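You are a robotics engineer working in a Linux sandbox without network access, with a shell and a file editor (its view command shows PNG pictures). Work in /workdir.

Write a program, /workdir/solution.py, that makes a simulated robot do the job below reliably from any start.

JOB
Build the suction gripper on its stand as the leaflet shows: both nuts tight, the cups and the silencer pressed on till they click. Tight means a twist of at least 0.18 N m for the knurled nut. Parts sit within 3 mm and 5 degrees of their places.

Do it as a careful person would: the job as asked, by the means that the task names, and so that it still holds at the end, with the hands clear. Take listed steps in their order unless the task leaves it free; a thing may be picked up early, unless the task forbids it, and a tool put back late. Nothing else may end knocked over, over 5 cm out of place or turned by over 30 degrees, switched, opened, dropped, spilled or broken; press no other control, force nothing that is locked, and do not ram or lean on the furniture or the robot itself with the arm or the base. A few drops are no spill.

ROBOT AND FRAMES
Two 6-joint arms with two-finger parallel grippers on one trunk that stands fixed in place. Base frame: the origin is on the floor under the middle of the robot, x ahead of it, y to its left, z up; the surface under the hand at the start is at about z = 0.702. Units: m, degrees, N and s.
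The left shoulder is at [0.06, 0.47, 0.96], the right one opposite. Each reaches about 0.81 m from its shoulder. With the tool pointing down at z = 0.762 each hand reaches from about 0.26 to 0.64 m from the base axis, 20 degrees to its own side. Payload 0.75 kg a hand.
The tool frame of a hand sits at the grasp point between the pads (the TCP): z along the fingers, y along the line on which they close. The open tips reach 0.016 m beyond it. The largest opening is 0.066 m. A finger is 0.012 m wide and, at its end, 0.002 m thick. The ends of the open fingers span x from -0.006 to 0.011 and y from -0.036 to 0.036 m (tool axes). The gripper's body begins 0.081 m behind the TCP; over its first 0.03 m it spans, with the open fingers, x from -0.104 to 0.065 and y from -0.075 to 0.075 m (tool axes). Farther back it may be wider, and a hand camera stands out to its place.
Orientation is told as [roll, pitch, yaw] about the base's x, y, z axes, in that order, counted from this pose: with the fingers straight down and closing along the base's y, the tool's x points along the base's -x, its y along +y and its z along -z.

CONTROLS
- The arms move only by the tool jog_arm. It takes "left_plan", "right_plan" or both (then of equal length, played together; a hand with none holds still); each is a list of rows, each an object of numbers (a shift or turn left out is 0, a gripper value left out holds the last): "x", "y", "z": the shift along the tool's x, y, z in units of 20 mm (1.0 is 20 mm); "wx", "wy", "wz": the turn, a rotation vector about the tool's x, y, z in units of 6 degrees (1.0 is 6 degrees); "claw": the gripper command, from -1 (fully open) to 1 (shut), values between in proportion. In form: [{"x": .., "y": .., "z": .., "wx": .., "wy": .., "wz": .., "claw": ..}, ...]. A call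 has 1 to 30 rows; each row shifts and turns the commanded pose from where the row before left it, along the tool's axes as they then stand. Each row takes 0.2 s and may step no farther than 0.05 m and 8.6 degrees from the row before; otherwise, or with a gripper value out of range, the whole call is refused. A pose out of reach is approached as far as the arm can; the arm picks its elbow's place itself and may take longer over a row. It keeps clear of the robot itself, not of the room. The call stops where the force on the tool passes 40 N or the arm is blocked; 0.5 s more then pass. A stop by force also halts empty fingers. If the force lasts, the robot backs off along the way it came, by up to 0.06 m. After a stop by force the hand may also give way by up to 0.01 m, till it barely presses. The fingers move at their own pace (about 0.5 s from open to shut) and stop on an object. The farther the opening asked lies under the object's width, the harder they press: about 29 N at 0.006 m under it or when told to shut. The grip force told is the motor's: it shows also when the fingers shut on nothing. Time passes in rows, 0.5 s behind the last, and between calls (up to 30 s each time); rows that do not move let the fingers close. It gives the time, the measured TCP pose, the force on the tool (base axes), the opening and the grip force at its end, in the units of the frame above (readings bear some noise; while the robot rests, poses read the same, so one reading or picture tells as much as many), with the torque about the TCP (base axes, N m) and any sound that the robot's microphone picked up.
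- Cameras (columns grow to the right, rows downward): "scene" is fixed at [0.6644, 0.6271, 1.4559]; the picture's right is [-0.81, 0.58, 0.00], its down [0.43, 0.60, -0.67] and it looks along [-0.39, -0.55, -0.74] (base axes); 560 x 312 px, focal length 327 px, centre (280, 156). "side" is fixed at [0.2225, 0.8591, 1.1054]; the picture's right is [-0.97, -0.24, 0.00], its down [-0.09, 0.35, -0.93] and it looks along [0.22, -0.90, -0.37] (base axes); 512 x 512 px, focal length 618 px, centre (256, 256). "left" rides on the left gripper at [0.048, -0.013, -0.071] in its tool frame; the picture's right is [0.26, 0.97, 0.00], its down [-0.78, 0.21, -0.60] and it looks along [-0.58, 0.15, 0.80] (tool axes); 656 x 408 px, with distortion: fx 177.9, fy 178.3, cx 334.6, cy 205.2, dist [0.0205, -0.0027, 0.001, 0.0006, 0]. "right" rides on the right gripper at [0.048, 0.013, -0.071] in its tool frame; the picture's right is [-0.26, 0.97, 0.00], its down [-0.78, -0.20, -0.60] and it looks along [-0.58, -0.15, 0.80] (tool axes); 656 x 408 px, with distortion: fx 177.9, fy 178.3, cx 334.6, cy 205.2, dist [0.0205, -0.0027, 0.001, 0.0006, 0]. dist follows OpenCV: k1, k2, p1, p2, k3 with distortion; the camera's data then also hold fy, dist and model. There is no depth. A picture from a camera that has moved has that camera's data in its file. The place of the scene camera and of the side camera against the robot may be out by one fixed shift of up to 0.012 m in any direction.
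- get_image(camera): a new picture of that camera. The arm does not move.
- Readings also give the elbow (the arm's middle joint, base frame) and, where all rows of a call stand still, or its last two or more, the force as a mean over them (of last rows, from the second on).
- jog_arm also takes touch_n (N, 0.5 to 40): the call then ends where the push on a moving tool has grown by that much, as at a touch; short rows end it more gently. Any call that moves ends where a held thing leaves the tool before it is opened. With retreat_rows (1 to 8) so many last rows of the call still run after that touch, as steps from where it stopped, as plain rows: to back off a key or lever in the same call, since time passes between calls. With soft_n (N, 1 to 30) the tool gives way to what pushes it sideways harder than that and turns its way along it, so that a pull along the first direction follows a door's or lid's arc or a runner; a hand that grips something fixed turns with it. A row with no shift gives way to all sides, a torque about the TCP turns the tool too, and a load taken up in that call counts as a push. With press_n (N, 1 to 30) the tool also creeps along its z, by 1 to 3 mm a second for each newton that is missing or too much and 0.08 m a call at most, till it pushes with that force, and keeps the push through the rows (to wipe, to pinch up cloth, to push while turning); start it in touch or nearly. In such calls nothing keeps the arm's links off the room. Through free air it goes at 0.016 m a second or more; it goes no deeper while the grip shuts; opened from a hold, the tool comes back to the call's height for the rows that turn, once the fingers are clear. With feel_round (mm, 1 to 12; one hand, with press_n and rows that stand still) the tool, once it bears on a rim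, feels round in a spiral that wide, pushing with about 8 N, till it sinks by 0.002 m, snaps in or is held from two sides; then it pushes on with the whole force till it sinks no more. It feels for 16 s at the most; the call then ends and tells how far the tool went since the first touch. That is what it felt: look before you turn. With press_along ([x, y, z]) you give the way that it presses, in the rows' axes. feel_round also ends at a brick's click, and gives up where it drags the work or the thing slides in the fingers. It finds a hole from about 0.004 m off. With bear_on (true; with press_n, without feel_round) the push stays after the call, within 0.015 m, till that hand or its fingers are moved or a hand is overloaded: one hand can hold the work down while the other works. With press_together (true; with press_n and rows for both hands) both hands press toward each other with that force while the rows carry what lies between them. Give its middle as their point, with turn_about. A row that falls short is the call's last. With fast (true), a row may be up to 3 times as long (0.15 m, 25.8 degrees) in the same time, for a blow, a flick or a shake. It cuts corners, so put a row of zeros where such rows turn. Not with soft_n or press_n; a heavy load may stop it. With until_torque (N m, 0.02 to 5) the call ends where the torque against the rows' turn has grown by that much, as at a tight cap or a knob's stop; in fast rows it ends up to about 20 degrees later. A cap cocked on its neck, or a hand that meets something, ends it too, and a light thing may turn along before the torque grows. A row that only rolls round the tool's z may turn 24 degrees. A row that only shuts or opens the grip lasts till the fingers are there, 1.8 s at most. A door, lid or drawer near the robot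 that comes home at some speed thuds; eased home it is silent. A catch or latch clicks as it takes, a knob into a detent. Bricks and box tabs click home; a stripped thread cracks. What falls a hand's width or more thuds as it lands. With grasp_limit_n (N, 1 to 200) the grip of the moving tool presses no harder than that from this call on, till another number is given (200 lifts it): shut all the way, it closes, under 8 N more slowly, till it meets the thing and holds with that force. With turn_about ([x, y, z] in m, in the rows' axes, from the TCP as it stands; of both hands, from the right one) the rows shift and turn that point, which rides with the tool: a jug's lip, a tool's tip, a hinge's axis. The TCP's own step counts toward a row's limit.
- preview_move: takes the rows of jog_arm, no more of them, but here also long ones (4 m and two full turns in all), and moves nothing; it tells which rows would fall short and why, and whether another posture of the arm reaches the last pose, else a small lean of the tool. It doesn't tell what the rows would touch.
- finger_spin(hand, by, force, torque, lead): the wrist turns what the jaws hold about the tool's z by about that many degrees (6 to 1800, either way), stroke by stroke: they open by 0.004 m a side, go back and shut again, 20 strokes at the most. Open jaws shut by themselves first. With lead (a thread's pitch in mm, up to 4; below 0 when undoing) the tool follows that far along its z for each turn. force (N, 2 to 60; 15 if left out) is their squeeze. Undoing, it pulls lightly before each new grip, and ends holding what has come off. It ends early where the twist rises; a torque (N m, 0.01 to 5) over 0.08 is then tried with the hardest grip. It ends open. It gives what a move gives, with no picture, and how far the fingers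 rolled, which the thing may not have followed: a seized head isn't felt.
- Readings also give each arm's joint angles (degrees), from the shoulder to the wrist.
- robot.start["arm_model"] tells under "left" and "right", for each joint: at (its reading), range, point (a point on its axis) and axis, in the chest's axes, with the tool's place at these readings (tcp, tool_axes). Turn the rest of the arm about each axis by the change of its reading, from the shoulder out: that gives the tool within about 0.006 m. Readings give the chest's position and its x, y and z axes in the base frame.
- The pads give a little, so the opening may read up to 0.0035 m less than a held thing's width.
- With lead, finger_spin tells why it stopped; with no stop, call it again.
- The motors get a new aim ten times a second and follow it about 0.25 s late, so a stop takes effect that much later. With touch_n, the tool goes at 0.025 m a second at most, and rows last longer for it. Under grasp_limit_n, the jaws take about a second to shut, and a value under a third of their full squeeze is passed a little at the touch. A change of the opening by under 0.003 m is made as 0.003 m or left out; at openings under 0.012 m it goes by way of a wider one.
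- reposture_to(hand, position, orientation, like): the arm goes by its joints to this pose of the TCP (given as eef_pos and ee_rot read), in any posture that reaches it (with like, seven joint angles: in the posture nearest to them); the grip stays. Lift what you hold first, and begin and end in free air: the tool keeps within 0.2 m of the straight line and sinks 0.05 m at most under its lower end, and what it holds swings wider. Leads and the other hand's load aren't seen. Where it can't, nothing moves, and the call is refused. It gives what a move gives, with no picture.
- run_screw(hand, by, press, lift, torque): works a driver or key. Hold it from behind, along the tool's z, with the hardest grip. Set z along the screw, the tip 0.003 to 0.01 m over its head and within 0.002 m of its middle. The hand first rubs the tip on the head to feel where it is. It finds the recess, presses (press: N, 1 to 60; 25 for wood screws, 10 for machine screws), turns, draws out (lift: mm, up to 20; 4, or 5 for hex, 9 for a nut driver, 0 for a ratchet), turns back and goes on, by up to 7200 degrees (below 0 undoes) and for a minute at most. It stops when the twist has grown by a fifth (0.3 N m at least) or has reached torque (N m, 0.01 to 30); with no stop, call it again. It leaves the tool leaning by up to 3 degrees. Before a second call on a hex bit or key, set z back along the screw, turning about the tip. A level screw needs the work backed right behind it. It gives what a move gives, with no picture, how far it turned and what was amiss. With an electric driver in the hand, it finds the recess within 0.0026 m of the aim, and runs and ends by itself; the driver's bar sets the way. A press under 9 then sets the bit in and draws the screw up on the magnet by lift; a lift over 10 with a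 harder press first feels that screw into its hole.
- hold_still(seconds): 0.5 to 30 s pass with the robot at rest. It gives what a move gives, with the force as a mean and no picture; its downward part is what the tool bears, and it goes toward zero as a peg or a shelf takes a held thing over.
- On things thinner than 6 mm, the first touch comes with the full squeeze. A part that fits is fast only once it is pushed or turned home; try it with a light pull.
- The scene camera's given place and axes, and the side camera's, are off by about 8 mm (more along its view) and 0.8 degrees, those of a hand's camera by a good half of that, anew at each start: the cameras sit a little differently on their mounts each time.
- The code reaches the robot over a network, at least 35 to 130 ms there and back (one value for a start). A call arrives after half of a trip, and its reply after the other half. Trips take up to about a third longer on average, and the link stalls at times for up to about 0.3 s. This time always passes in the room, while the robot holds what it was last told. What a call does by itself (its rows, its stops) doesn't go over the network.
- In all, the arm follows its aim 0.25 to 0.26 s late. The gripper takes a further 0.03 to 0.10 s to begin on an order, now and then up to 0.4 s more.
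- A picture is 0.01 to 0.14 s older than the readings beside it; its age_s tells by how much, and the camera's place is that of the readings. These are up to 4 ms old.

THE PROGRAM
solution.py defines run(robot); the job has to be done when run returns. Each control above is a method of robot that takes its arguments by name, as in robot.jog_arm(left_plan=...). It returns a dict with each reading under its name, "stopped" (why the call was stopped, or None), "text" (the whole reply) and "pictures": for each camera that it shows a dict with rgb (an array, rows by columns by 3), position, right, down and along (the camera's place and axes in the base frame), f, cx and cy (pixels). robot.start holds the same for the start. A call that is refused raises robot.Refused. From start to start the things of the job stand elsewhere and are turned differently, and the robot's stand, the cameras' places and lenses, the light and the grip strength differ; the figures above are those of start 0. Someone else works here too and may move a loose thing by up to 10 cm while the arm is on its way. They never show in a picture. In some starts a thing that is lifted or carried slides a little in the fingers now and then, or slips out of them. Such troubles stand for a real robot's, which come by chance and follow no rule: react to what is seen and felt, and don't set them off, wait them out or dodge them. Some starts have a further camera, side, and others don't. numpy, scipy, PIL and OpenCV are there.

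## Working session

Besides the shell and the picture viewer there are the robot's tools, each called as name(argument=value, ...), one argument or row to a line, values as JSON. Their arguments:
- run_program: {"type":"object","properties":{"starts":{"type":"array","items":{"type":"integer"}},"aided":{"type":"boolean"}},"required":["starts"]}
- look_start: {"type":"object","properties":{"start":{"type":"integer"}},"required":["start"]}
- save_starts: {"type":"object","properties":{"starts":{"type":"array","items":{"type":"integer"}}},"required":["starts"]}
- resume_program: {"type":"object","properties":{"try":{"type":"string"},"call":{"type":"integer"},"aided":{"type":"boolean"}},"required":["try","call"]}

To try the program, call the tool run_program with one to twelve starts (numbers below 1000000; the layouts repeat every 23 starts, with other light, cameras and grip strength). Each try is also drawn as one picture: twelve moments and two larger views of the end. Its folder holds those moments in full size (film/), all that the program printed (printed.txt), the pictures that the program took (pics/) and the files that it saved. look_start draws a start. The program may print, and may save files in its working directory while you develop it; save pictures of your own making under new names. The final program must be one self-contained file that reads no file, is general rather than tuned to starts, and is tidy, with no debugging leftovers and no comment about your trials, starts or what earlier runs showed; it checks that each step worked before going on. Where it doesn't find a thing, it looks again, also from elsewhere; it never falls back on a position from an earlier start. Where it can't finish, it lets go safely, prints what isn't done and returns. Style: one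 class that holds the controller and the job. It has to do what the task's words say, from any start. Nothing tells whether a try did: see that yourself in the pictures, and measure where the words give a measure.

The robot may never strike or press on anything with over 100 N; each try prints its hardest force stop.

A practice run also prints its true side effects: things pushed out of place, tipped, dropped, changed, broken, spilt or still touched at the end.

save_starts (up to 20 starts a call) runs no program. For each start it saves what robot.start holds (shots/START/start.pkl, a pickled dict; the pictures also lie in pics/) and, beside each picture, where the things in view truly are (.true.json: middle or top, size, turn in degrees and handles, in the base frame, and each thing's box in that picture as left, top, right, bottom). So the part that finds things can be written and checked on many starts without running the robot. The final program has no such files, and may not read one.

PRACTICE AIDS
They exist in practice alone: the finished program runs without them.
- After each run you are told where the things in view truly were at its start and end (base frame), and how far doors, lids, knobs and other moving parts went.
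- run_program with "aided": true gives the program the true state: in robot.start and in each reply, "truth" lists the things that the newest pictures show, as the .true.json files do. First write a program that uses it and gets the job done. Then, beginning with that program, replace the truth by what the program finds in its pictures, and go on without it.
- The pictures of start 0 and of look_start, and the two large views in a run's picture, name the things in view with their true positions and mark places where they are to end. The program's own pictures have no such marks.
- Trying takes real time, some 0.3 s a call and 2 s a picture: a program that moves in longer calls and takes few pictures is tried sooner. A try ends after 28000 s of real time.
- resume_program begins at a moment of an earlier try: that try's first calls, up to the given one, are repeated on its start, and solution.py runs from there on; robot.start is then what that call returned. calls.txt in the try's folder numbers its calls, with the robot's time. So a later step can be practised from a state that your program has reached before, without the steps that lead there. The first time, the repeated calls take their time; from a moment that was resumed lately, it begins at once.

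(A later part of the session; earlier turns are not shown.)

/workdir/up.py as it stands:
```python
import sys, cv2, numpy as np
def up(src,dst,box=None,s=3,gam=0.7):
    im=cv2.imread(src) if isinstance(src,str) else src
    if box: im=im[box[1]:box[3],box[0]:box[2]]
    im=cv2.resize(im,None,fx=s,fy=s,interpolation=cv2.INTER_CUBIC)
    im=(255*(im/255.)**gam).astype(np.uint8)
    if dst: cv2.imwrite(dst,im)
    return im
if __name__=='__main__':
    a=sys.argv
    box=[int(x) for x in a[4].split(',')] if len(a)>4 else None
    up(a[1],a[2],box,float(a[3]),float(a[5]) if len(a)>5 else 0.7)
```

View /workdir/v/m0.png

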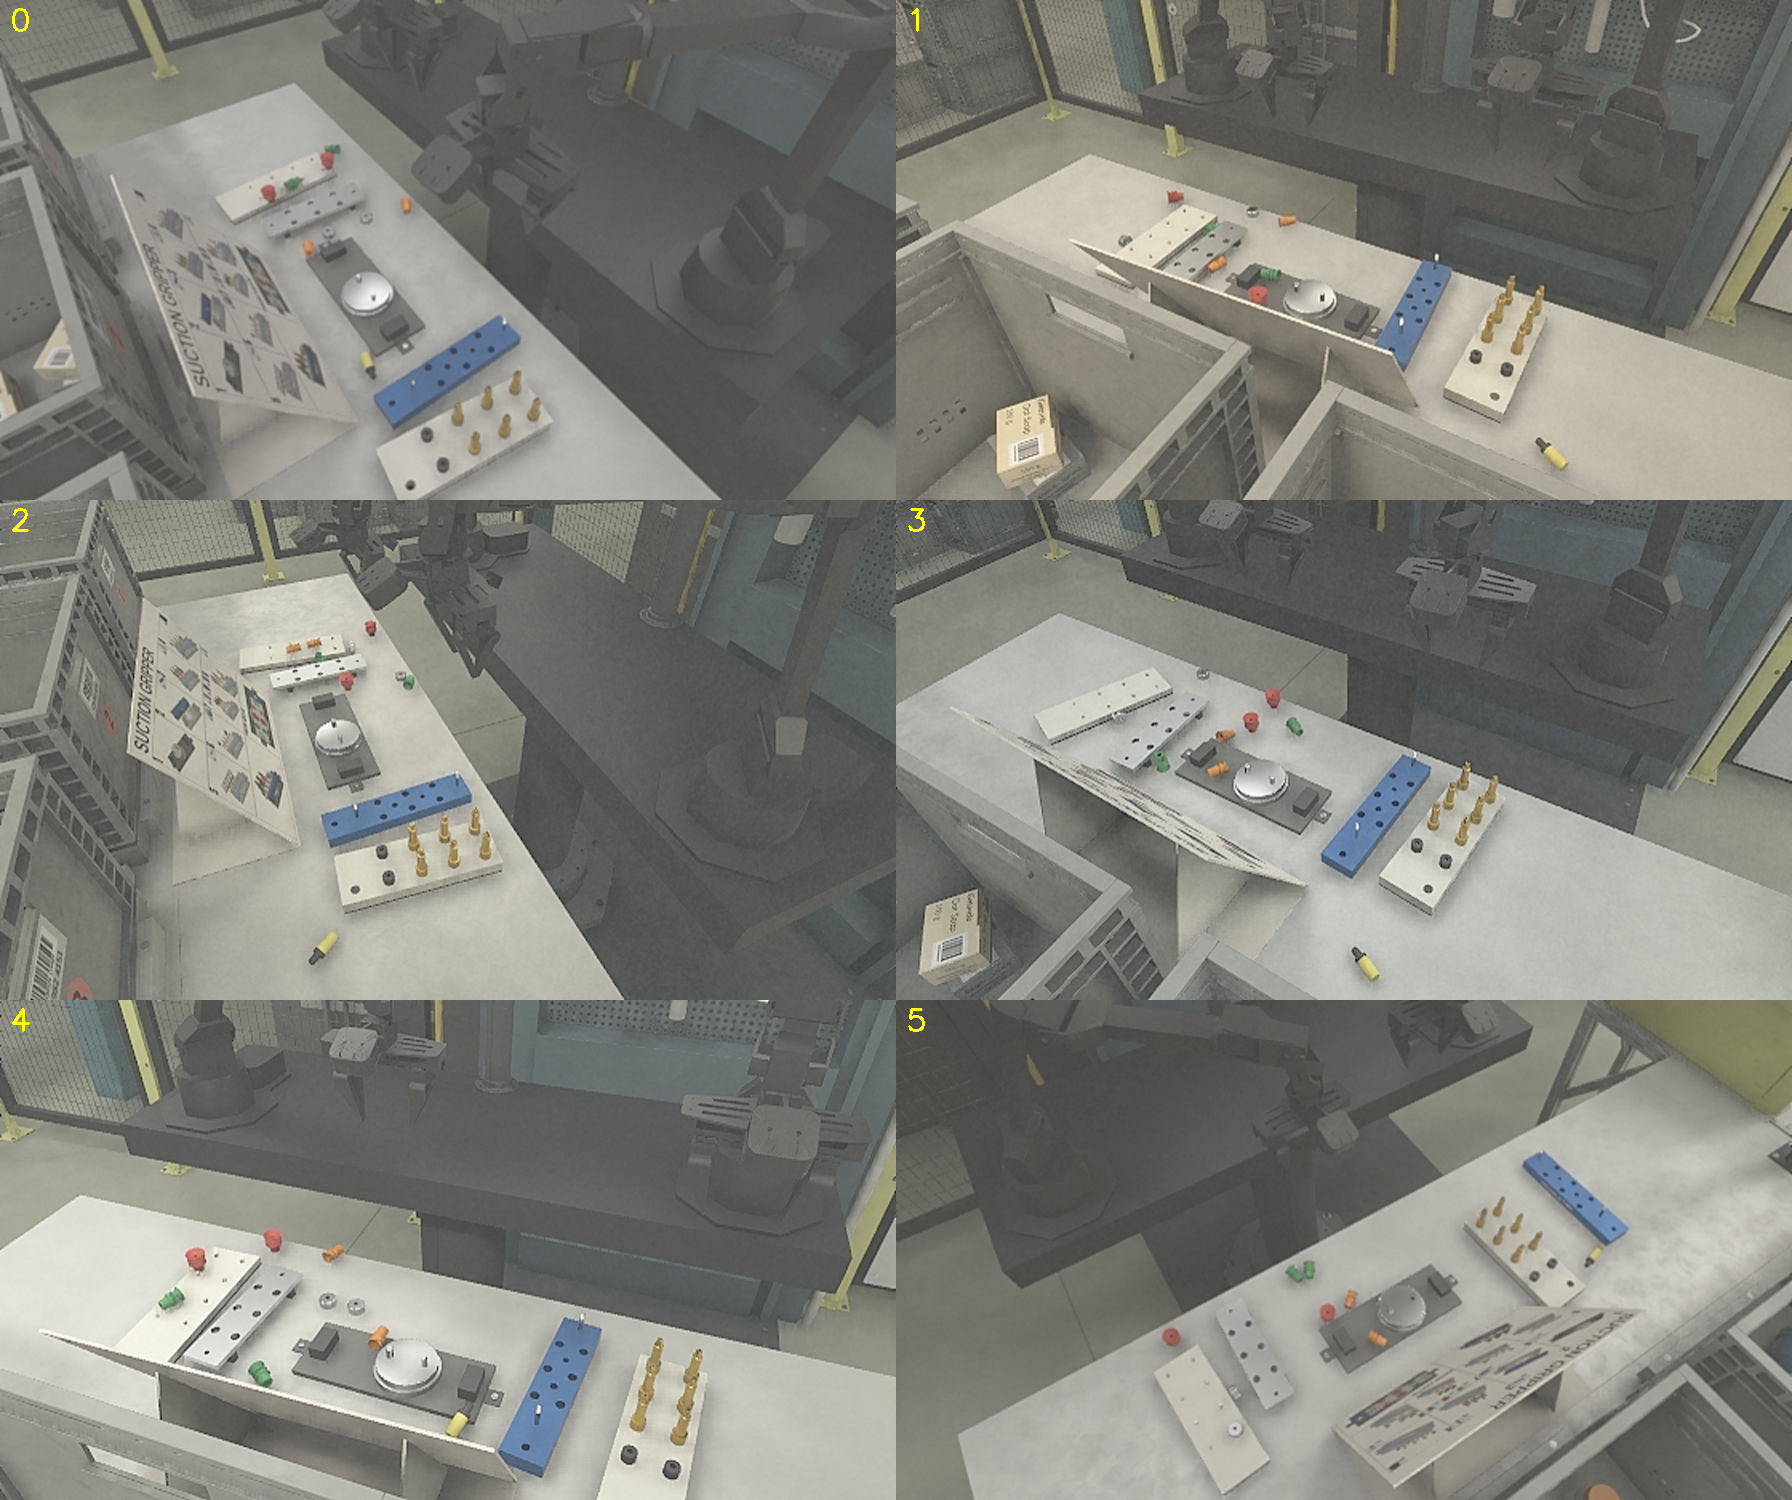

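View /workdir/v/m1.png

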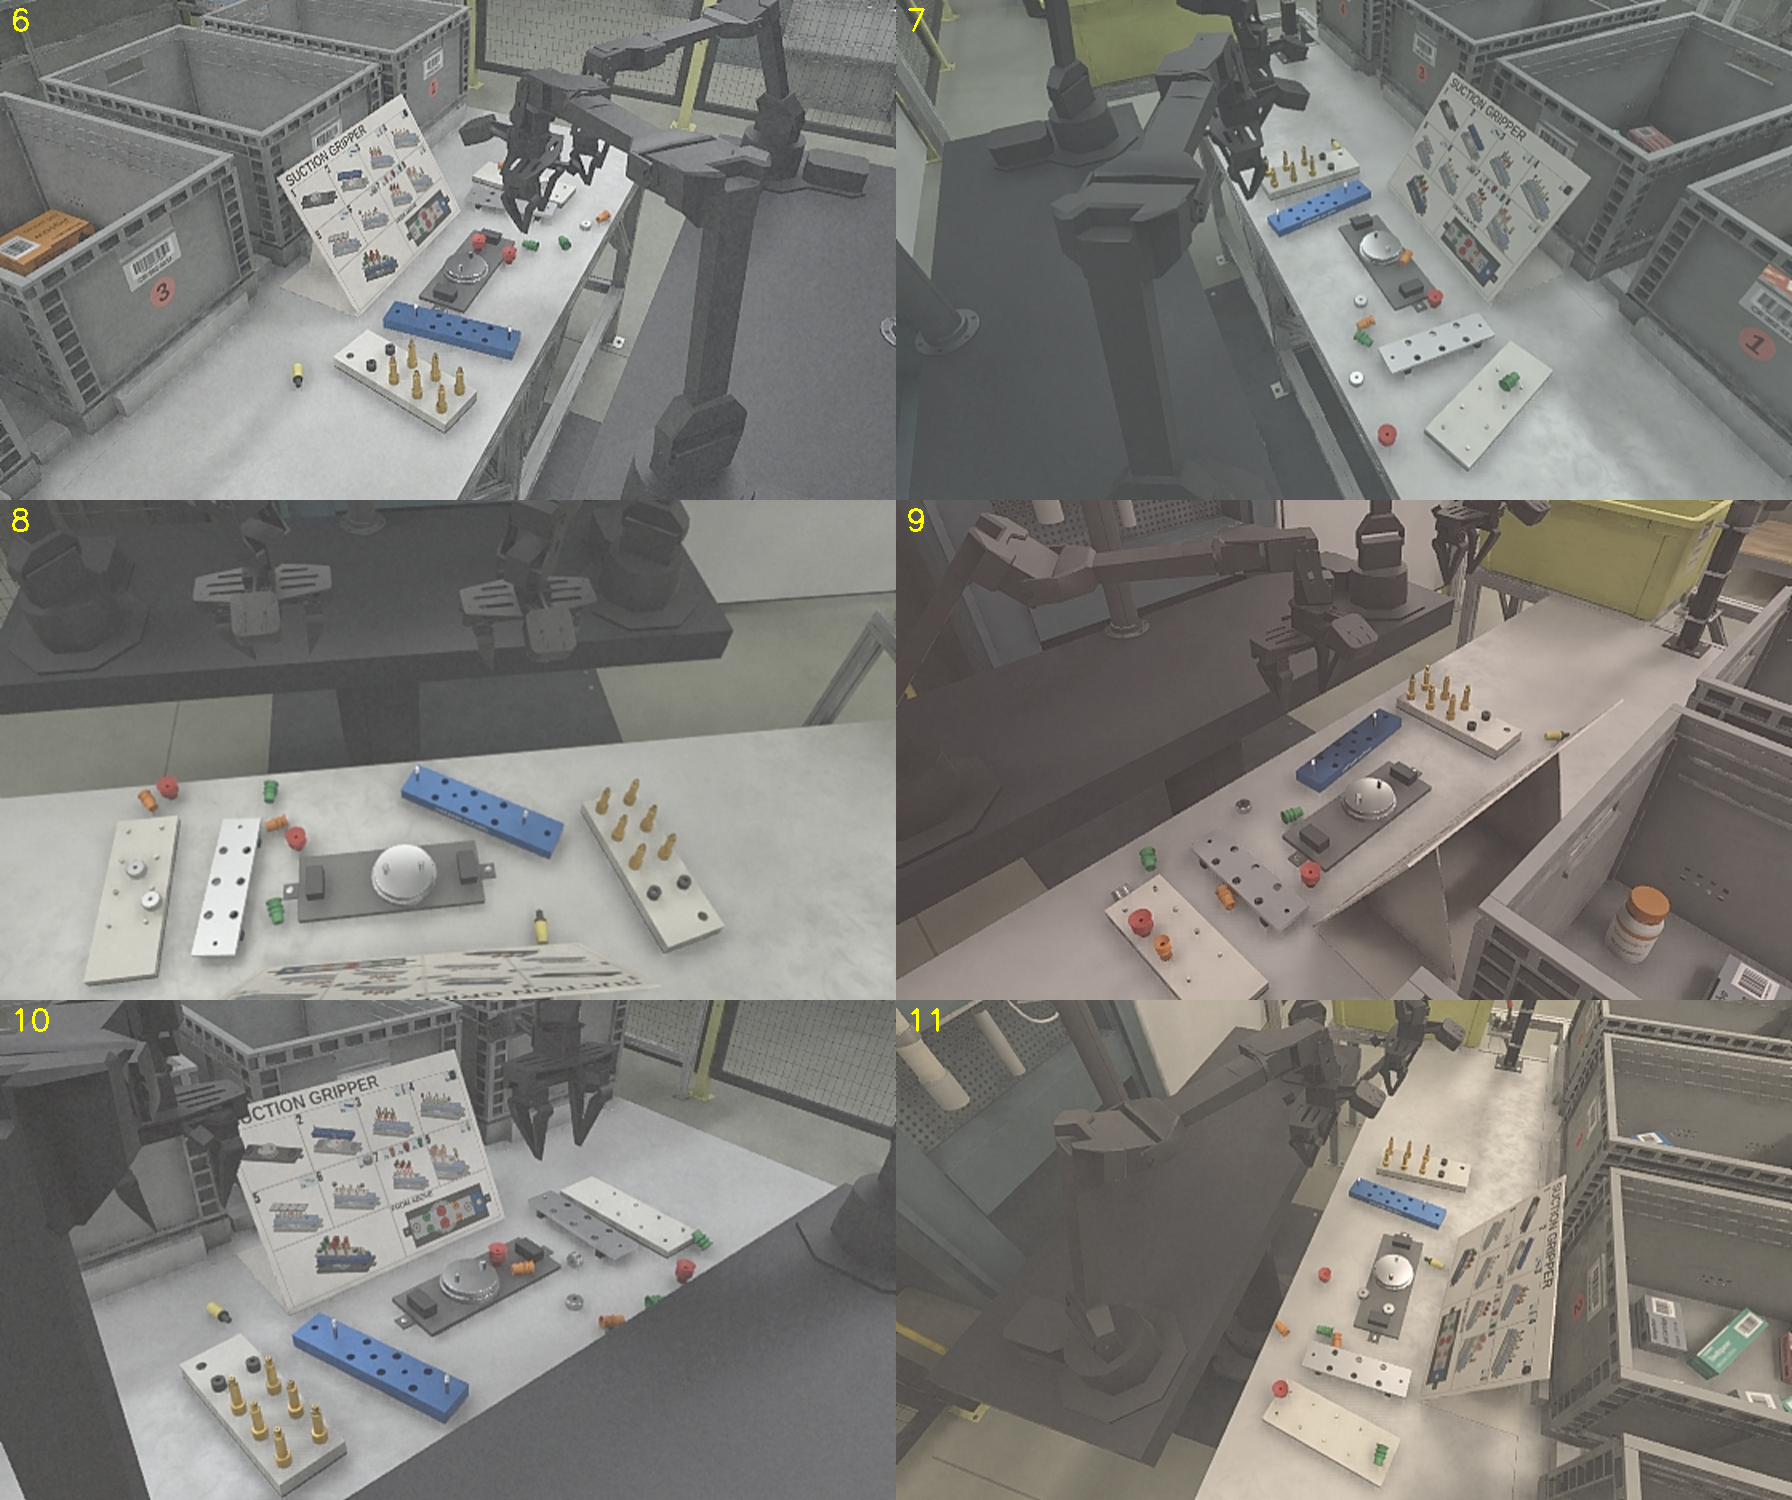

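```bash
cd /workdir; python3 - <<'E'
import cv2, numpy as np, json, pickle, glob
from up import up
for g in range(2,4):
    ims=[]
    for s in range(g*6,g*6+6):
        s=min(s,22)
        im=up(f'shots/{s}/pics/000_scene.png',None,None,1.6)
        im=cv2.resize(im,(896,500))
        cv2.putText(im,str(s),(10,30),0,1,(0,255,255),2); ims.append(im)
    cv2.imwrite(f'v/m{g}.png',np.vstack([np.hstack(ims[i:i+2]) for i in (0,2,4)]))
for s in range(23):
    T={}
    for f in glob.glob(f'shots/{s}/pics/*.true.json'):
        for t in json.load(open(f))['things']:
            T[(t['name'],tuple(t['centre']))]=t
    d=pickle.load(open(f'shots/{s}/start.pkl','rb'))
    print(s, d['left_eef_pos'],d['right_eef_pos'],d['chest position'],list(d['pictures']), [ (round(p['f']),p['rgb'].shape[:2]) for p in d['pictures'].values()])
    out=[]
    for k,t in sorted(T.items()):
        if t['name'] in('suction stem','spacer'): continue
        out.append(f"{t['name'].split()[0][:4]}{t['centre']} y{t['yaw']:.0f} t{t['tilt']}".replace(', ',','))
    print('    ',' | '.join(out))
E
```

```text
0 [0.3613, 0.2966, 1.0474] [0.2856, -0.0361, 1.0415] [-0.0, 0.0002, 0.96] ['scene', 'right', 'left', 'side'] [(327, (312, 560)), (178, (408, 656)), (178, (408, 656)), (618, (512, 512))]
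     gree[0.303,-0.35,0.713] y-127 t87 | gree[0.433,-0.274,0.729] y-164 t87 | grip[0.422,0.272,0.729] y0 t0 | keep[0.431,-0.184,0.72] y-3 t0 | oran[0.27,-0.086,0.712] y142 t87 | oran[0.489,-0.094,0.716] y-98 t105 | red[0.344,-0.287,0.734] y-50 t0 | red[0.491,-0.262,0.734] y-105 t0
1 [0.4201, 0.3483, 1.0391] [0.3491, -0.039, 0.9699] [0.0, -0.0001, 0.96] ['scene', 'right', 'left', 'side'] [(359, (312, 560)), (178, (408, 656)), (178, (408, 656)), (478, (512, 512))]
     gree[0.409,-0.213,0.713] y65 t87 | gree[0.482,-0.025,0.723] y-170 t87 | grip[0.435,0.234,0.729] y3 t0 | keep[0.49,-0.172,0.72] y0 t0 | oran[0.313,-0.098,0.712] y-143 t87 | oran[0.497,-0.135,0.712] y80 t87 | red[0.355,-0.356,0.716] y45 t86 | red[0.55,-0.003,0.728] y13 t0
2 [0.3584, 0.215, 1.0197] [0.3888, -0.1472, 0.9479] [-0.0, -0.0, 0.9599] ['scene', 'right', 'left', 'side'] [(319, (312, 560)), (178, (408, 656)), (178, (408, 656)), (501, (512, 512))]
     gree[0.312,-0.161,0.713] y165 t87 | gree[0.478,-0.322,0.718] y100 t180 | grip[0.455,0.176,0.729] y0 t0 | keep[0.49,-0.272,0.72] y0 t0 | oran[0.476,-0.383,0.728] y67 t87 | oran[0.526,-0.379,0.728] y95 t87 | red[0.327,-0.407,0.718] y-164 t0 | red[0.442,-0.206,0.718] y75 t0
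3 [0.4121, 0.2834, 1.0191] [0.3467, -0.0543, 1.0018] [-0.0002, -0.0, 0.96] ['scene', 'right', 'left', 'side'] [(341, (312, 560)), (178, (408, 656)), (178, (408, 656)), (703, (512, 512))]
     gree[0.357,-0.009,0.713] y157 t87 | gree[0.551,-0.16,0.718] y-65 t180 | grip[0.456,0.22,0.729] y-4 t0 | keep[0.489,-0.216,0.72] y2 t0 | oran[0.441,-0.105,0.716] y170 t64 | oran[0.52,-0.059,0.722] y60 t87 | red[0.316,-0.087,0.718] y50 t0 | red[0.394,-0.082,0.718] y19 t0
4 [0.4175, 0.416, 1.0267] [0.2867, -0.0166, 0.999] [0.0001, -0.0001, 0.9601] ['scene', 'right', 'left', 'side'] [(411, (312, 560)), (178, (408, 656)), (178, (408, 656)), (639, (512, 512))]
     gree[0.455,-0.308,0.729] y73 t87 | gree[0.527,-0.111,0.713] y-36 t87 | grip[0.422,0.263,0.729] y-7 t0 | keep[0.434,-0.192,0.72] y-3 t0 | oran[0.256,-0.144,0.712] y-134 t87 | oran[0.419,0.012,0.722] y-178 t87 | red[0.269,-0.248,0.718] y-34 t0 | red[0.37,-0.322,0.734] y93 t0
5 [0.316, 0.159, 1.0486] [0.3383, -0.0969, 0.9791] [-0.0001, 0.0, 0.9598] ['scene', 'right', 'left', 'side'] [(341, (312, 560)), (178, (408, 656)), (178, (408, 656)), (522, (512, 512))]
     gree[0.384,-0.161,0.713] y-66 t87 | gree[0.391,-0.132,0.713] y48 t87 | grip[0.536,0.433,0.729] y1 t0 | keep[0.483,-0.303,0.72] y-1 t0 | oran[0.487,-0.098,0.712] y-102 t87 | oran[0.583,-0.103,0.722] y-48 t87 | red[0.383,-0.414,0.718] y-82 t0 | red[0.493,-0.152,0.718] y-24 t0
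6 [0.3642, 0.2047, 1.0169] [0.3449, -0.0655, 0.9585] [-0.0, 0.0002, 0.96] ['scene', 'right', 'left', 'side'] [(429, (312, 560)), (178, (408, 656)), (178, (408, 656)), (490, (512, 512))]
     gree[0.408,-0.171,0.713] y-121 t87 | gree[0.47,-0.128,0.713] y-130 t87 | grip[0.503,0.189,0.729] y7 t0 | keep[0.571,-0.26,0.72] y6 t0 | oran[0.362,-0.308,0.712] y148 t87 | oran[0.646,-0.401,0.728] y-78 t87 | red[0.492,-0.063,0.718] y-164 t0 | red[0.563,-0.061,0.728] y107 t0
7 [0.3747, 0.1835, 0.9753] [0.2783, -0.0742, 1.0221] [-0.0003, -0.0002, 0.96] ['scene', 'right', 'left', 'side'] [(328, (312, 560)), (178, (408, 656)), (178, (408, 656)), (703, (512, 512))]
     gree[0.418,-0.217,0.713] y-140 t87 | gree[0.596,-0.409,0.729] y102 t87 | grip[0.496,0.157,0.729] y8 t0 | keep[0.532,-0.285,0.72] y-3 t0 | oran[0.437,-0.185,0.712] y-98 t87 | oran[0.587,-0.078,0.722] y142 t87 | red[0.363,-0.402,0.718] y39 t0 | red[0.582,-0.199,0.718] y158 t0
8 [0.3752, 0.1836, 0.9992] [0.3345, -0.1113, 1.0071] [0.0001, -0.0001, 0.9599] ['scene', 'right', 'left', 'side'] [(413, (312, 560)), (178, (408, 656)), (178, (408, 656)), (703, (512, 512))]
     gree[0.334,-0.177,0.713] y-91 t87 | gree[0.539,-0.159,0.713] y-76 t87 | grip[0.405,0.146,0.729] y57 t0 | keep[0.49,-0.225,0.72] y-6 t0 | oran[0.329,-0.362,0.712] y114 t87 | oran[0.393,-0.164,0.712] y-150 t87 | red[0.316,-0.331,0.718] y171 t0 | red[0.431,-0.132,0.718] y-175 t0
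9 [0.3678, 0.3218, 1.0335] [0.3507, -0.0154, 0.95] [-0.0, 0.0, 0.9599] ['scene', 'right', 'left', 'side'] [(364, (312, 560)), (178, (408, 656)), (178, (408, 656)), (703, (512, 512))]
     gree[0.253,-0.255,0.713] y-89 t87 | gree[0.335,-0.038,0.713] y165 t87 | grip[0.282,0.158,0.729] y96 t0 | keep[0.386,-0.174,0.72] y0 t0 | oran[0.391,-0.215,0.712] y-105 t87 | oran[0.414,-0.326,0.734] y-89 t0 | red[0.364,-0.327,0.734] y-89 t0 | red[0.453,-0.108,0.718] y16 t0
10 [0.4379, 0.3038, 1.0143] [0.3372, -0.1036, 0.9943] [-0.0, -0.0001, 0.9601] ['scene', 'right', 'left', 'side'] [(422, (312, 560)), (178, (408, 656)), (178, (408, 656)), (638, (512, 512))]
     gree[0.252,-0.274,0.713] y163 t87 | gree[0.304,-0.454,0.72] y-180 t117 | grip[0.401,0.123,0.729] y19 t0 | keep[0.462,-0.333,0.72] y-3 t0 | oran[0.266,-0.189,0.712] y165 t87 | oran[0.427,-0.164,0.722] y-19 t87 | red[0.268,-0.358,0.718] y33 t0 | red[0.469,-0.148,0.728] y-92 t0
11 [0.3712, 0.1925, 1.0204] [0.2799, -0.0681, 1.0315] [0.0001, -0.0, 0.9598] ['scene', 'right', 'left', 'side'] [(280, (312, 560)), (178, (408, 656)), (178, (408, 656)), (703, (512, 512))]
     gree[0.352,-0.261,0.713] y177 t87 | gree[0.525,-0.464,0.729] y178 t87 | grip[0.413,0.135,0.729] y-10 t0 | keep[0.44,-0.322,0.72] y0 t0 | oran[0.264,-0.283,0.712] y-129 t87 | oran[0.384,-0.276,0.712] y6 t87 | red[0.31,-0.136,0.718] y105 t0 | red[0.318,-0.412,0.734] y65 t0
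12 [0.3945, 0.2761, 1.0452] [0.3386, -0.097, 1.0184] [0.0001, 0.0002, 0.96] ['scene', 'right', 'left', 'side'] [(429, (312, 560)), (178, (408, 656)), (178, (408, 656)), (473, (512, 512))]
     gree[0.287,-0.329,0.713] y-133 t87 | gree[0.325,-0.185,0.713] y-108 t87 | grip[0.333,0.105,0.729] y110 t0 | keep[0.44,-0.272,0.72] y0 t0 | oran[0.412,-0.422,0.728] y-165 t87 | oran[0.479,-0.235,0.712] y-77 t87 | red[0.271,-0.393,0.718] y19 t0 | red[0.547,-0.137,0.723] y168 t152
13 [0.3231, 0.1428, 1.0187] [0.3947, -0.1329, 0.9606] [-0.0, -0.0, 0.96] ['scene', 'right', 'left', 'side'] [(357, (312, 560)), (178, (408, 656)), (178, (408, 656)), (703, (512, 512))]
     gree[0.278,-0.202,0.713] y-173 t87 | gree[0.329,-0.078,0.713] y127 t87 | grip[0.322,0.089,0.729] y72 t0 | keep[0.433,-0.263,0.72] y6 t0 | oran[0.264,-0.428,0.712] y134 t87 | oran[0.385,-0.118,0.712] y98 t87 | red[0.256,-0.172,0.718] y-112 t0 | red[0.281,-0.317,0.718] y-40 t0
14 [0.2793, 0.0761, 1.0448] [0.3955, -0.2121, 0.9879] [0.0002, -0.0002, 0.9599] ['scene', 'right', 'left', 'side'] [(351, (312, 560)), (178, (408, 656)), (178, (408, 656)), (558, (512, 512))]
     gree[0.297,-0.321,0.713] y175 t87 | gree[0.379,-0.347,0.713] y69 t87 | grip[0.476,0.033,0.729] y-4 t0 | keep[0.424,-0.43,0.72] y2 t0 | oran[0.496,-0.508,0.728] y73 t87 | oran[0.506,-0.367,0.712] y-72 t87 | red[0.389,-0.281,0.718] y126 t0 | red[0.483,-0.256,0.728] y6 t0
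15 [0.3244, 0.3187, 1.0007] [0.2842, -0.0442, 1.0535] [0.0001, 0.0001, 0.9599] ['scene', 'right', 'left', 'side'] [(429, (312, 560)), (178, (408, 656)), (178, (408, 656)), (703, (512, 512))]
     gree[0.343,-0.053,0.713] y93 t87 | gree[0.416,-0.397,0.713] y-119 t87 | grip[0.344,0.107,0.729] y97 t0 | keep[0.418,-0.171,0.72] y3 t0 | oran[0.273,-0.183,0.712] y149 t87 | oran[0.417,-0.109,0.712] y-87 t87 | red[0.26,-0.11,0.718] y98 t0 | red[0.263,-0.001,0.718] y108 t0
16 [0.3646, 0.204, 0.9707] [0.3463, -0.0611, 0.9663] [0.0001, -0.0, 0.96] ['scene', 'right', 'left', 'side'] [(346, (312, 560)), (178, (408, 656)), (178, (408, 656)), (703, (512, 512))]
     gree[0.333,-0.331,0.713] y-176 t87 | gree[0.5,-0.076,0.723] y50 t87 | grip[0.47,0.203,0.729] y1 t0 | keep[0.49,-0.222,0.72] y0 t0 | oran[0.365,-0.096,0.712] y-111 t87 | oran[0.585,-0.057,0.718] y3 t180 | red[0.308,-0.112,0.718] y-107 t0 | red[0.45,-0.14,0.718] y-116 t0
17 [0.3537, 0.3884, 1.0425] [0.3511, -0.0168, 1.0148] [-0.0001, -0.0001, 0.96] ['scene', 'right', 'left', 'side'] [(429, (312, 560)), (178, (408, 656)), (178, (408, 656)), (703, (512, 512))]
     gree[0.356,-0.24,0.713] y-158 t87 | gree[0.387,0.056,0.713] y114 t87 | grip[0.438,0.297,0.729] y-8 t0 | keep[0.508,-0.127,0.72] y0 t0 | oran[0.427,-0.221,0.728] y-173 t87 | oran[0.515,-0.208,0.734] y-90 t0 | red[0.305,-0.143,0.718] y-125 t0 | red[0.483,-0.047,0.718] y-130 t0
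18 [0.3342, 0.1155, 1.0115] [0.3179, -0.1541, 1.0281] [-0.0001, 0.0002, 0.96] ['scene', 'right', 'left', 'side'] [(365, (312, 560)), (178, (408, 656)), (178, (408, 656)), (703, (512, 512))]
     gree[0.275,-0.213,0.713] y62 t87 | gree[0.419,-0.281,0.713] y-143 t87 | grip[0.37,0.09,0.729] y-177 t0 | keep[0.431,-0.331,0.72] y2 t0 | oran[0.245,-0.206,0.712] y173 t87 | oran[0.349,-0.205,0.712] y-114 t87 | red[0.257,-0.34,0.718] y-153 t0 | red[0.387,-0.103,0.718] y-92 t0
19 [0.4355, 0.3148, 0.9864] [0.2819, -0.0602, 1.0543] [0.0, -0.0001, 0.9599] ['scene', 'right', 'left', 'side'] [(346, (312, 560)), (178, (408, 656)), (178, (408, 656)), (703, (512, 512))]
     gree[0.427,-0.119,0.713] y-88 t87 | gree[0.472,-0.089,0.717] y-128 t103 | grip[0.388,0.268,0.729] y6 t0 | keep[0.435,-0.176,0.72] y0 t0 | oran[0.336,0.051,0.712] y-114 t87 | oran[0.365,-0.029,0.712] y131 t87 | red[0.316,-0.011,0.718] y126 t0 | red[0.501,-0.275,0.734] y161 t0
20 [0.3716, 0.1895, 0.972] [0.282, -0.0594, 0.9558] [0.0002, 0.0001, 0.96] ['scene', 'right', 'left', 'side'] [(354, (312, 560)), (178, (408, 656)), (178, (408, 656)), (703, (512, 512))]
     gree[0.338,-0.027,0.713] y-66 t87 | gree[0.441,-0.359,0.729] y121 t87 | grip[0.438,0.188,0.729] y-180 t0 | keep[0.492,-0.225,0.72] y-2 t0 | oran[0.307,-0.356,0.712] y150 t87 | oran[0.336,-0.188,0.712] y-106 t87 | red[0.318,-0.263,0.718] y0 t0 | red[0.521,-0.27,0.718] y-86 t180
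21 [0.331, 0.2555, 1.0186] [0.3494, -0.0314, 0.9744] [-0.0, -0.0, 0.9599] ['scene', 'right', 'left', 'side'] [(429, (312, 560)), (178, (408, 656)), (178, (408, 656)), (457, (512, 512))]
     gree[0.21,0.001,0.713] y150 t87 | gree[0.262,-0.349,0.718] y156 t180 | grip[0.323,0.209,0.729] y-5 t0 | keep[0.395,-0.23,0.72] y-3 t0 | oran[0.268,-0.267,0.712] y-107 t87 | oran[0.362,-0.146,0.716] y-93 t104 | red[0.212,-0.374,0.718] y-163 t0 | red[0.35,-0.088,0.719] y-95 t97
22 [0.4, 0.1189, 0.9579] [0.3204, -0.1493, 1.0189] [-0.0002, -0.0, 0.9601] ['scene', 'right', 'left', 'side'] [(429, (312, 560)), (178, (408, 656)), (178, (408, 656)), (589, (512, 512))]
     gree[0.344,-0.436,0.713] y150 t87 | gree[0.512,-0.48,0.729] y69 t87 | grip[0.484,0.031,0.729] y31 t0 | keep[0.558,-0.376,0.72] y7 t0 | oran[0.385,-0.287,0.712] y-153 t87 | oran[0.527,-0.338,0.712] y67 t87 | red[0.45,-0.159,0.718] y-121 t0 | red[0.554,-0.224,0.728] y-158 t0
```

View /workdir/v/m2.png

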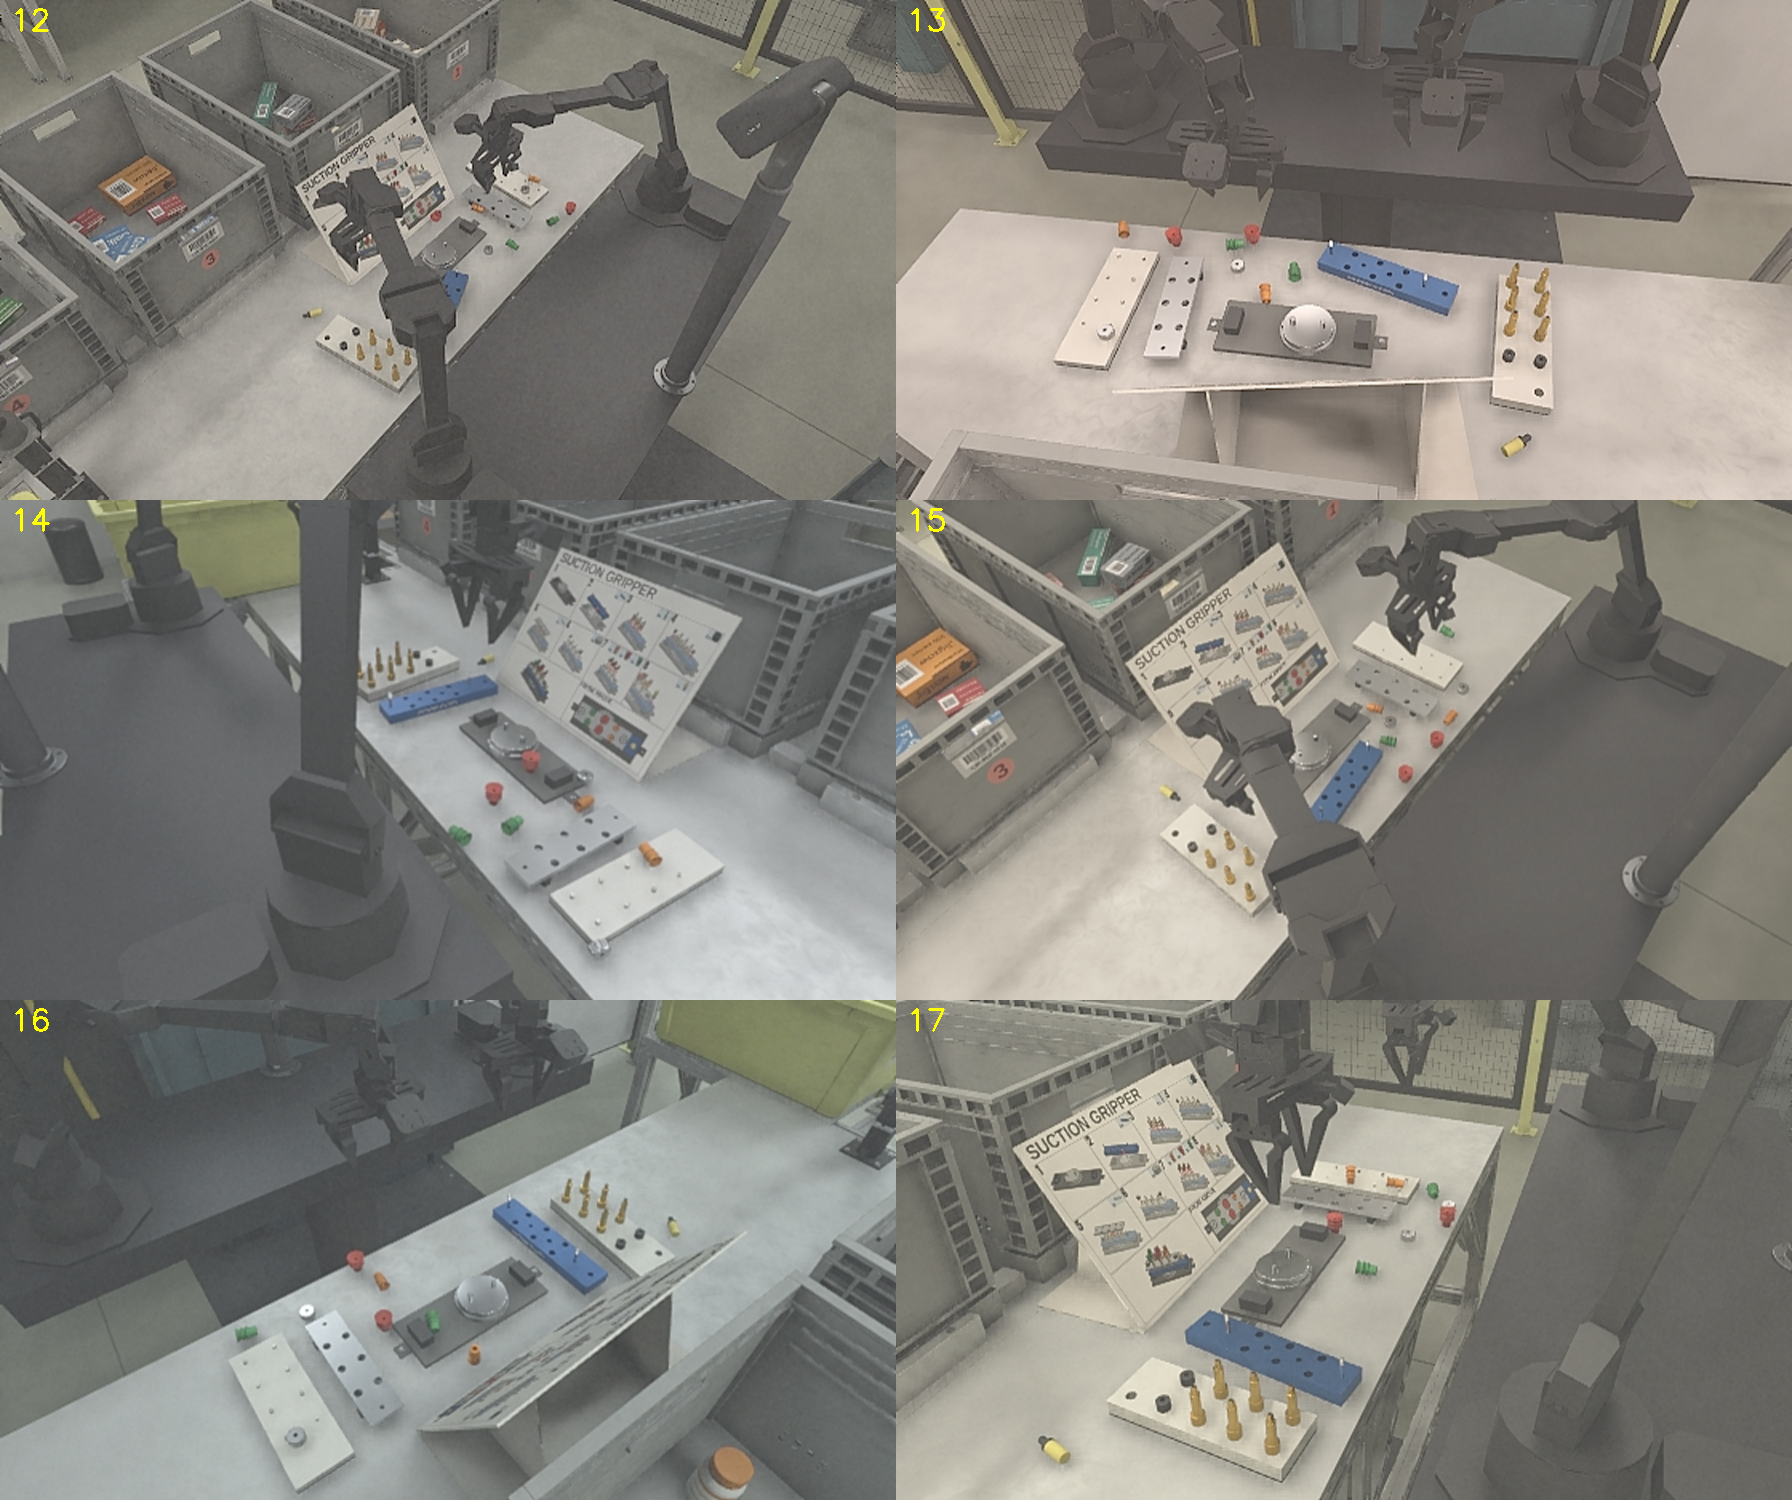

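View /workdir/v/m3.png

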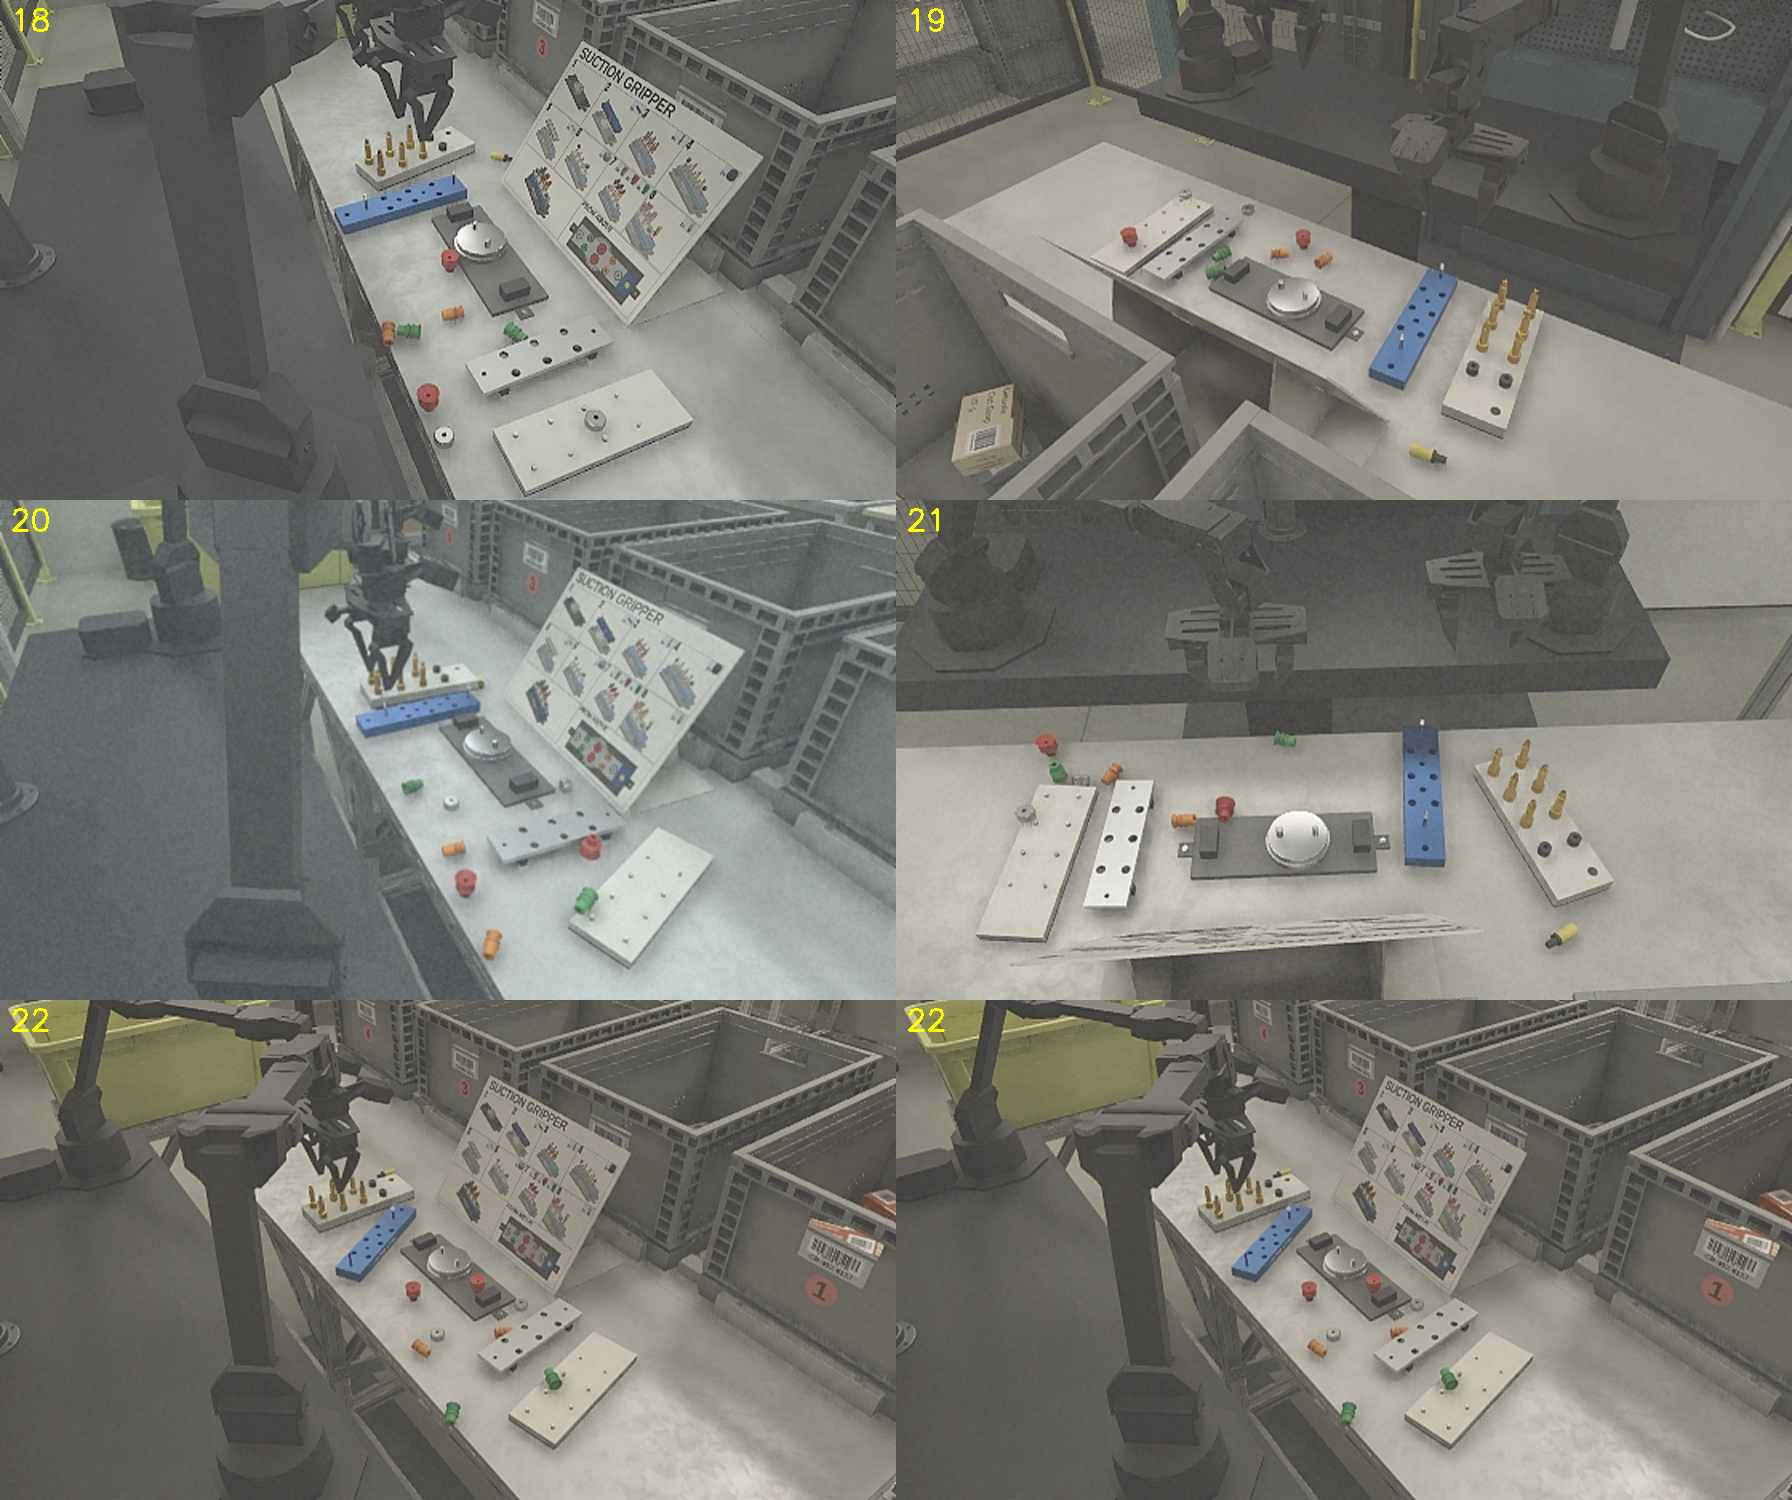

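```bash
cd /workdir; python3 - <<'E'
import json,glob,collections
c=collections.Counter(); n=collections.Counter()
ex={}
for f in glob.glob('shots/*/pics/*.true.json'):
    d=json.load(open(f)); n[len(d['things'])]+=1
    for t in d['things']: c[t['name']]+=1; ex[t['name']]=t
    if set(d)!={'time_s','things'}: print(d.keys())
print(c,n)
for k,t in ex.items(): print(t)
E
cat > solution.py <<'E'
import numpy as np, time, pickle
from scipy.spatial.transform import Rotation as Rot
R0=np.diag([-1.,1,-1])
def rpy(r): return Rot.from_euler('xyz',r,degrees=True).as_matrix()@R0
def run(robot):
    st=robot.start
    print([k for k in dir(robot) if not k.startswith('_')])
    cmd={h:(np.array(st[h+'_eef_pos']),rpy(st[h+'_ee_rot'])) for h in('left','right')}
    def move(h,p,R,claw=None,step=0.03,**kw):
        p0,Rc=cmd[h]; p=np.array(p)
        rv=Rot.from_matrix(Rc.T@R).as_rotvec()
        n=int(max(1,np.ceil(np.linalg.norm(p-p0)/step),np.ceil(np.degrees(np.linalg.norm(rv))/8)))
        rows=[];dR=Rot.from_rotvec(rv/n).as_matrix()
        for i in range(n):
            d=Rc.T@(p-p0)/n/0.02; w=np.degrees(rv/n)/6
            row=dict(x=d[0],y=d[1],z=d[2],wx=w[0],wy=w[1],wz=w[2])
            if claw is not None: row['claw']=claw
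            rows.append({k:float(v) for k,v in row.items()}); Rc=Rc@dR
        t=time.time()
        r=robot.jog_arm(**{h+'_plan':rows},**kw)
        cmd[h]=(p,R)
        print('move',h,p.round(4),'n',n,'err mm',((np.array(r[h+'_eef_pos'])-p)*1000).round(1),'rot',np.degrees(Rot.from_matrix(rpy(r[h+'_ee_rot'])@R.T).as_rotvec()).round(1),'F',r[h+'_wrist_force'],r['stopped'],list(r['pictures']),'t',r['time_s'],'real %.2f'%(time.time()-t))
        return r
    r=move('right',[0.33,-0.036,1.0],rpy([0,0,0]))
    print(r['text']); print(r.keys())
    for k in range(4):
        r=robot.jog_arm(right_plan=[{'x':0}]); print('zero',r['right_eef_pos'],r['right_ee_rot'],r['right_wrist_force'],r['time_s'])
    move('left',[0.33,0.36,1.04],rpy([0,0,0]))
    move('right',[0.40,-0.03,0.95],rpy([0,-20,0]))
    t=time.time(); r=robot.get_image(camera='right'); print('img',time.time()-t,r.keys(),r['text'])
    move('right',[0.47,-0.03,0.90],rpy([0,-20,0])); r=robot.get_image(camera='right')
    move('right',[0.52,-0.03,0.86],rpy([0,-20,0])); r=robot.get_image(camera='right')
    print(r.get('truth'))
    move('right',[0.50,0.07,0.88],rpy([0,-20,0])); r=robot.get_image(camera='right')
    p=np.array([0.42,-0.1,0.85])
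    move('right',p,rpy([0,0,0]))
    for ax in range(3):
        for d in [1,1,1,1,1,1,-1,-1,-1,-1,-1,-1,-1,-1,-1,1,1,1]:
            p=p.copy(); p[ax]+=d*0.001
            move('right',p,rpy([0,0,0]))
    print(robot.preview_move(right_plan=[{'x':-10.0}])['text'])
E
```

```text
Counter({'suction stem': 552, 'spacer': 184, 'green suction cup': 184, 'red suction cup': 184, 'orange suction cup': 184, 'gripper manifold': 92, 'keeper plate': 92}) Counter({16: 92})
{'name': 'gripper manifold', 'centre': [0.435, 0.234, 0.729], 'size': [0.25, 0.056, 0.054], 'yaw': 3.0, 'tilt': 0, 'foot_top_z': [0.702, 0.755], 'box': [246, 1, 293, 166]}
{'name': 'keeper plate', 'centre': [0.49, -0.172, 0.72], 'size': [0.21, 0.056, 0.008], 'yaw': 0.0, 'tilt': 0, 'foot_top_z': [0.716, 0.724], 'box': [-2, 12, 101, 152]}
{'name': 'suction stem', 'centre': [0.454, 0.362, 0.745], 'size': [0.018, 0.018, 0.074], 'yaw': -93.0, 'tilt': 0, 'foot_top_z': [0.708, 0.782], 'box': [335, 121, 343, 136]}
{'name': 'spacer', 'centre': [0.504, 0.36, 0.733], 'size': [0.018, 0.018, 0.014], 'yaw': -93.0, 'tilt': 0, 'foot_top_z': [0.726, 0.74], 'box': [330, 146, 338, 156]}
{'name': 'green suction cup', 'centre': [0.409, -0.213, 0.713], 'size': [0.024, 0.024, 0.032], 'yaw': 65.0, 'tilt': 87, 'foot_top_z': [0.695, 0.73]}
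{'name': 'red suction cup', 'centre': [0.55, -0.003, 0.728], 'size': [0.03, 0.03, 0.032], 'yaw': 13.0, 'tilt': 0, 'foot_top_z': [0.712, 0.744], 'box': [144, 136, 170, 153]}
{'name': 'orange suction cup', 'centre': [0.497, -0.135, 0.712], 'size': [0.021, 0.021, 0.032], 'yaw': 80.0, 'tilt': 87, 'foot_top_z': [0.696, 0.727], 'box': [63, 89, 88, 111]}
```

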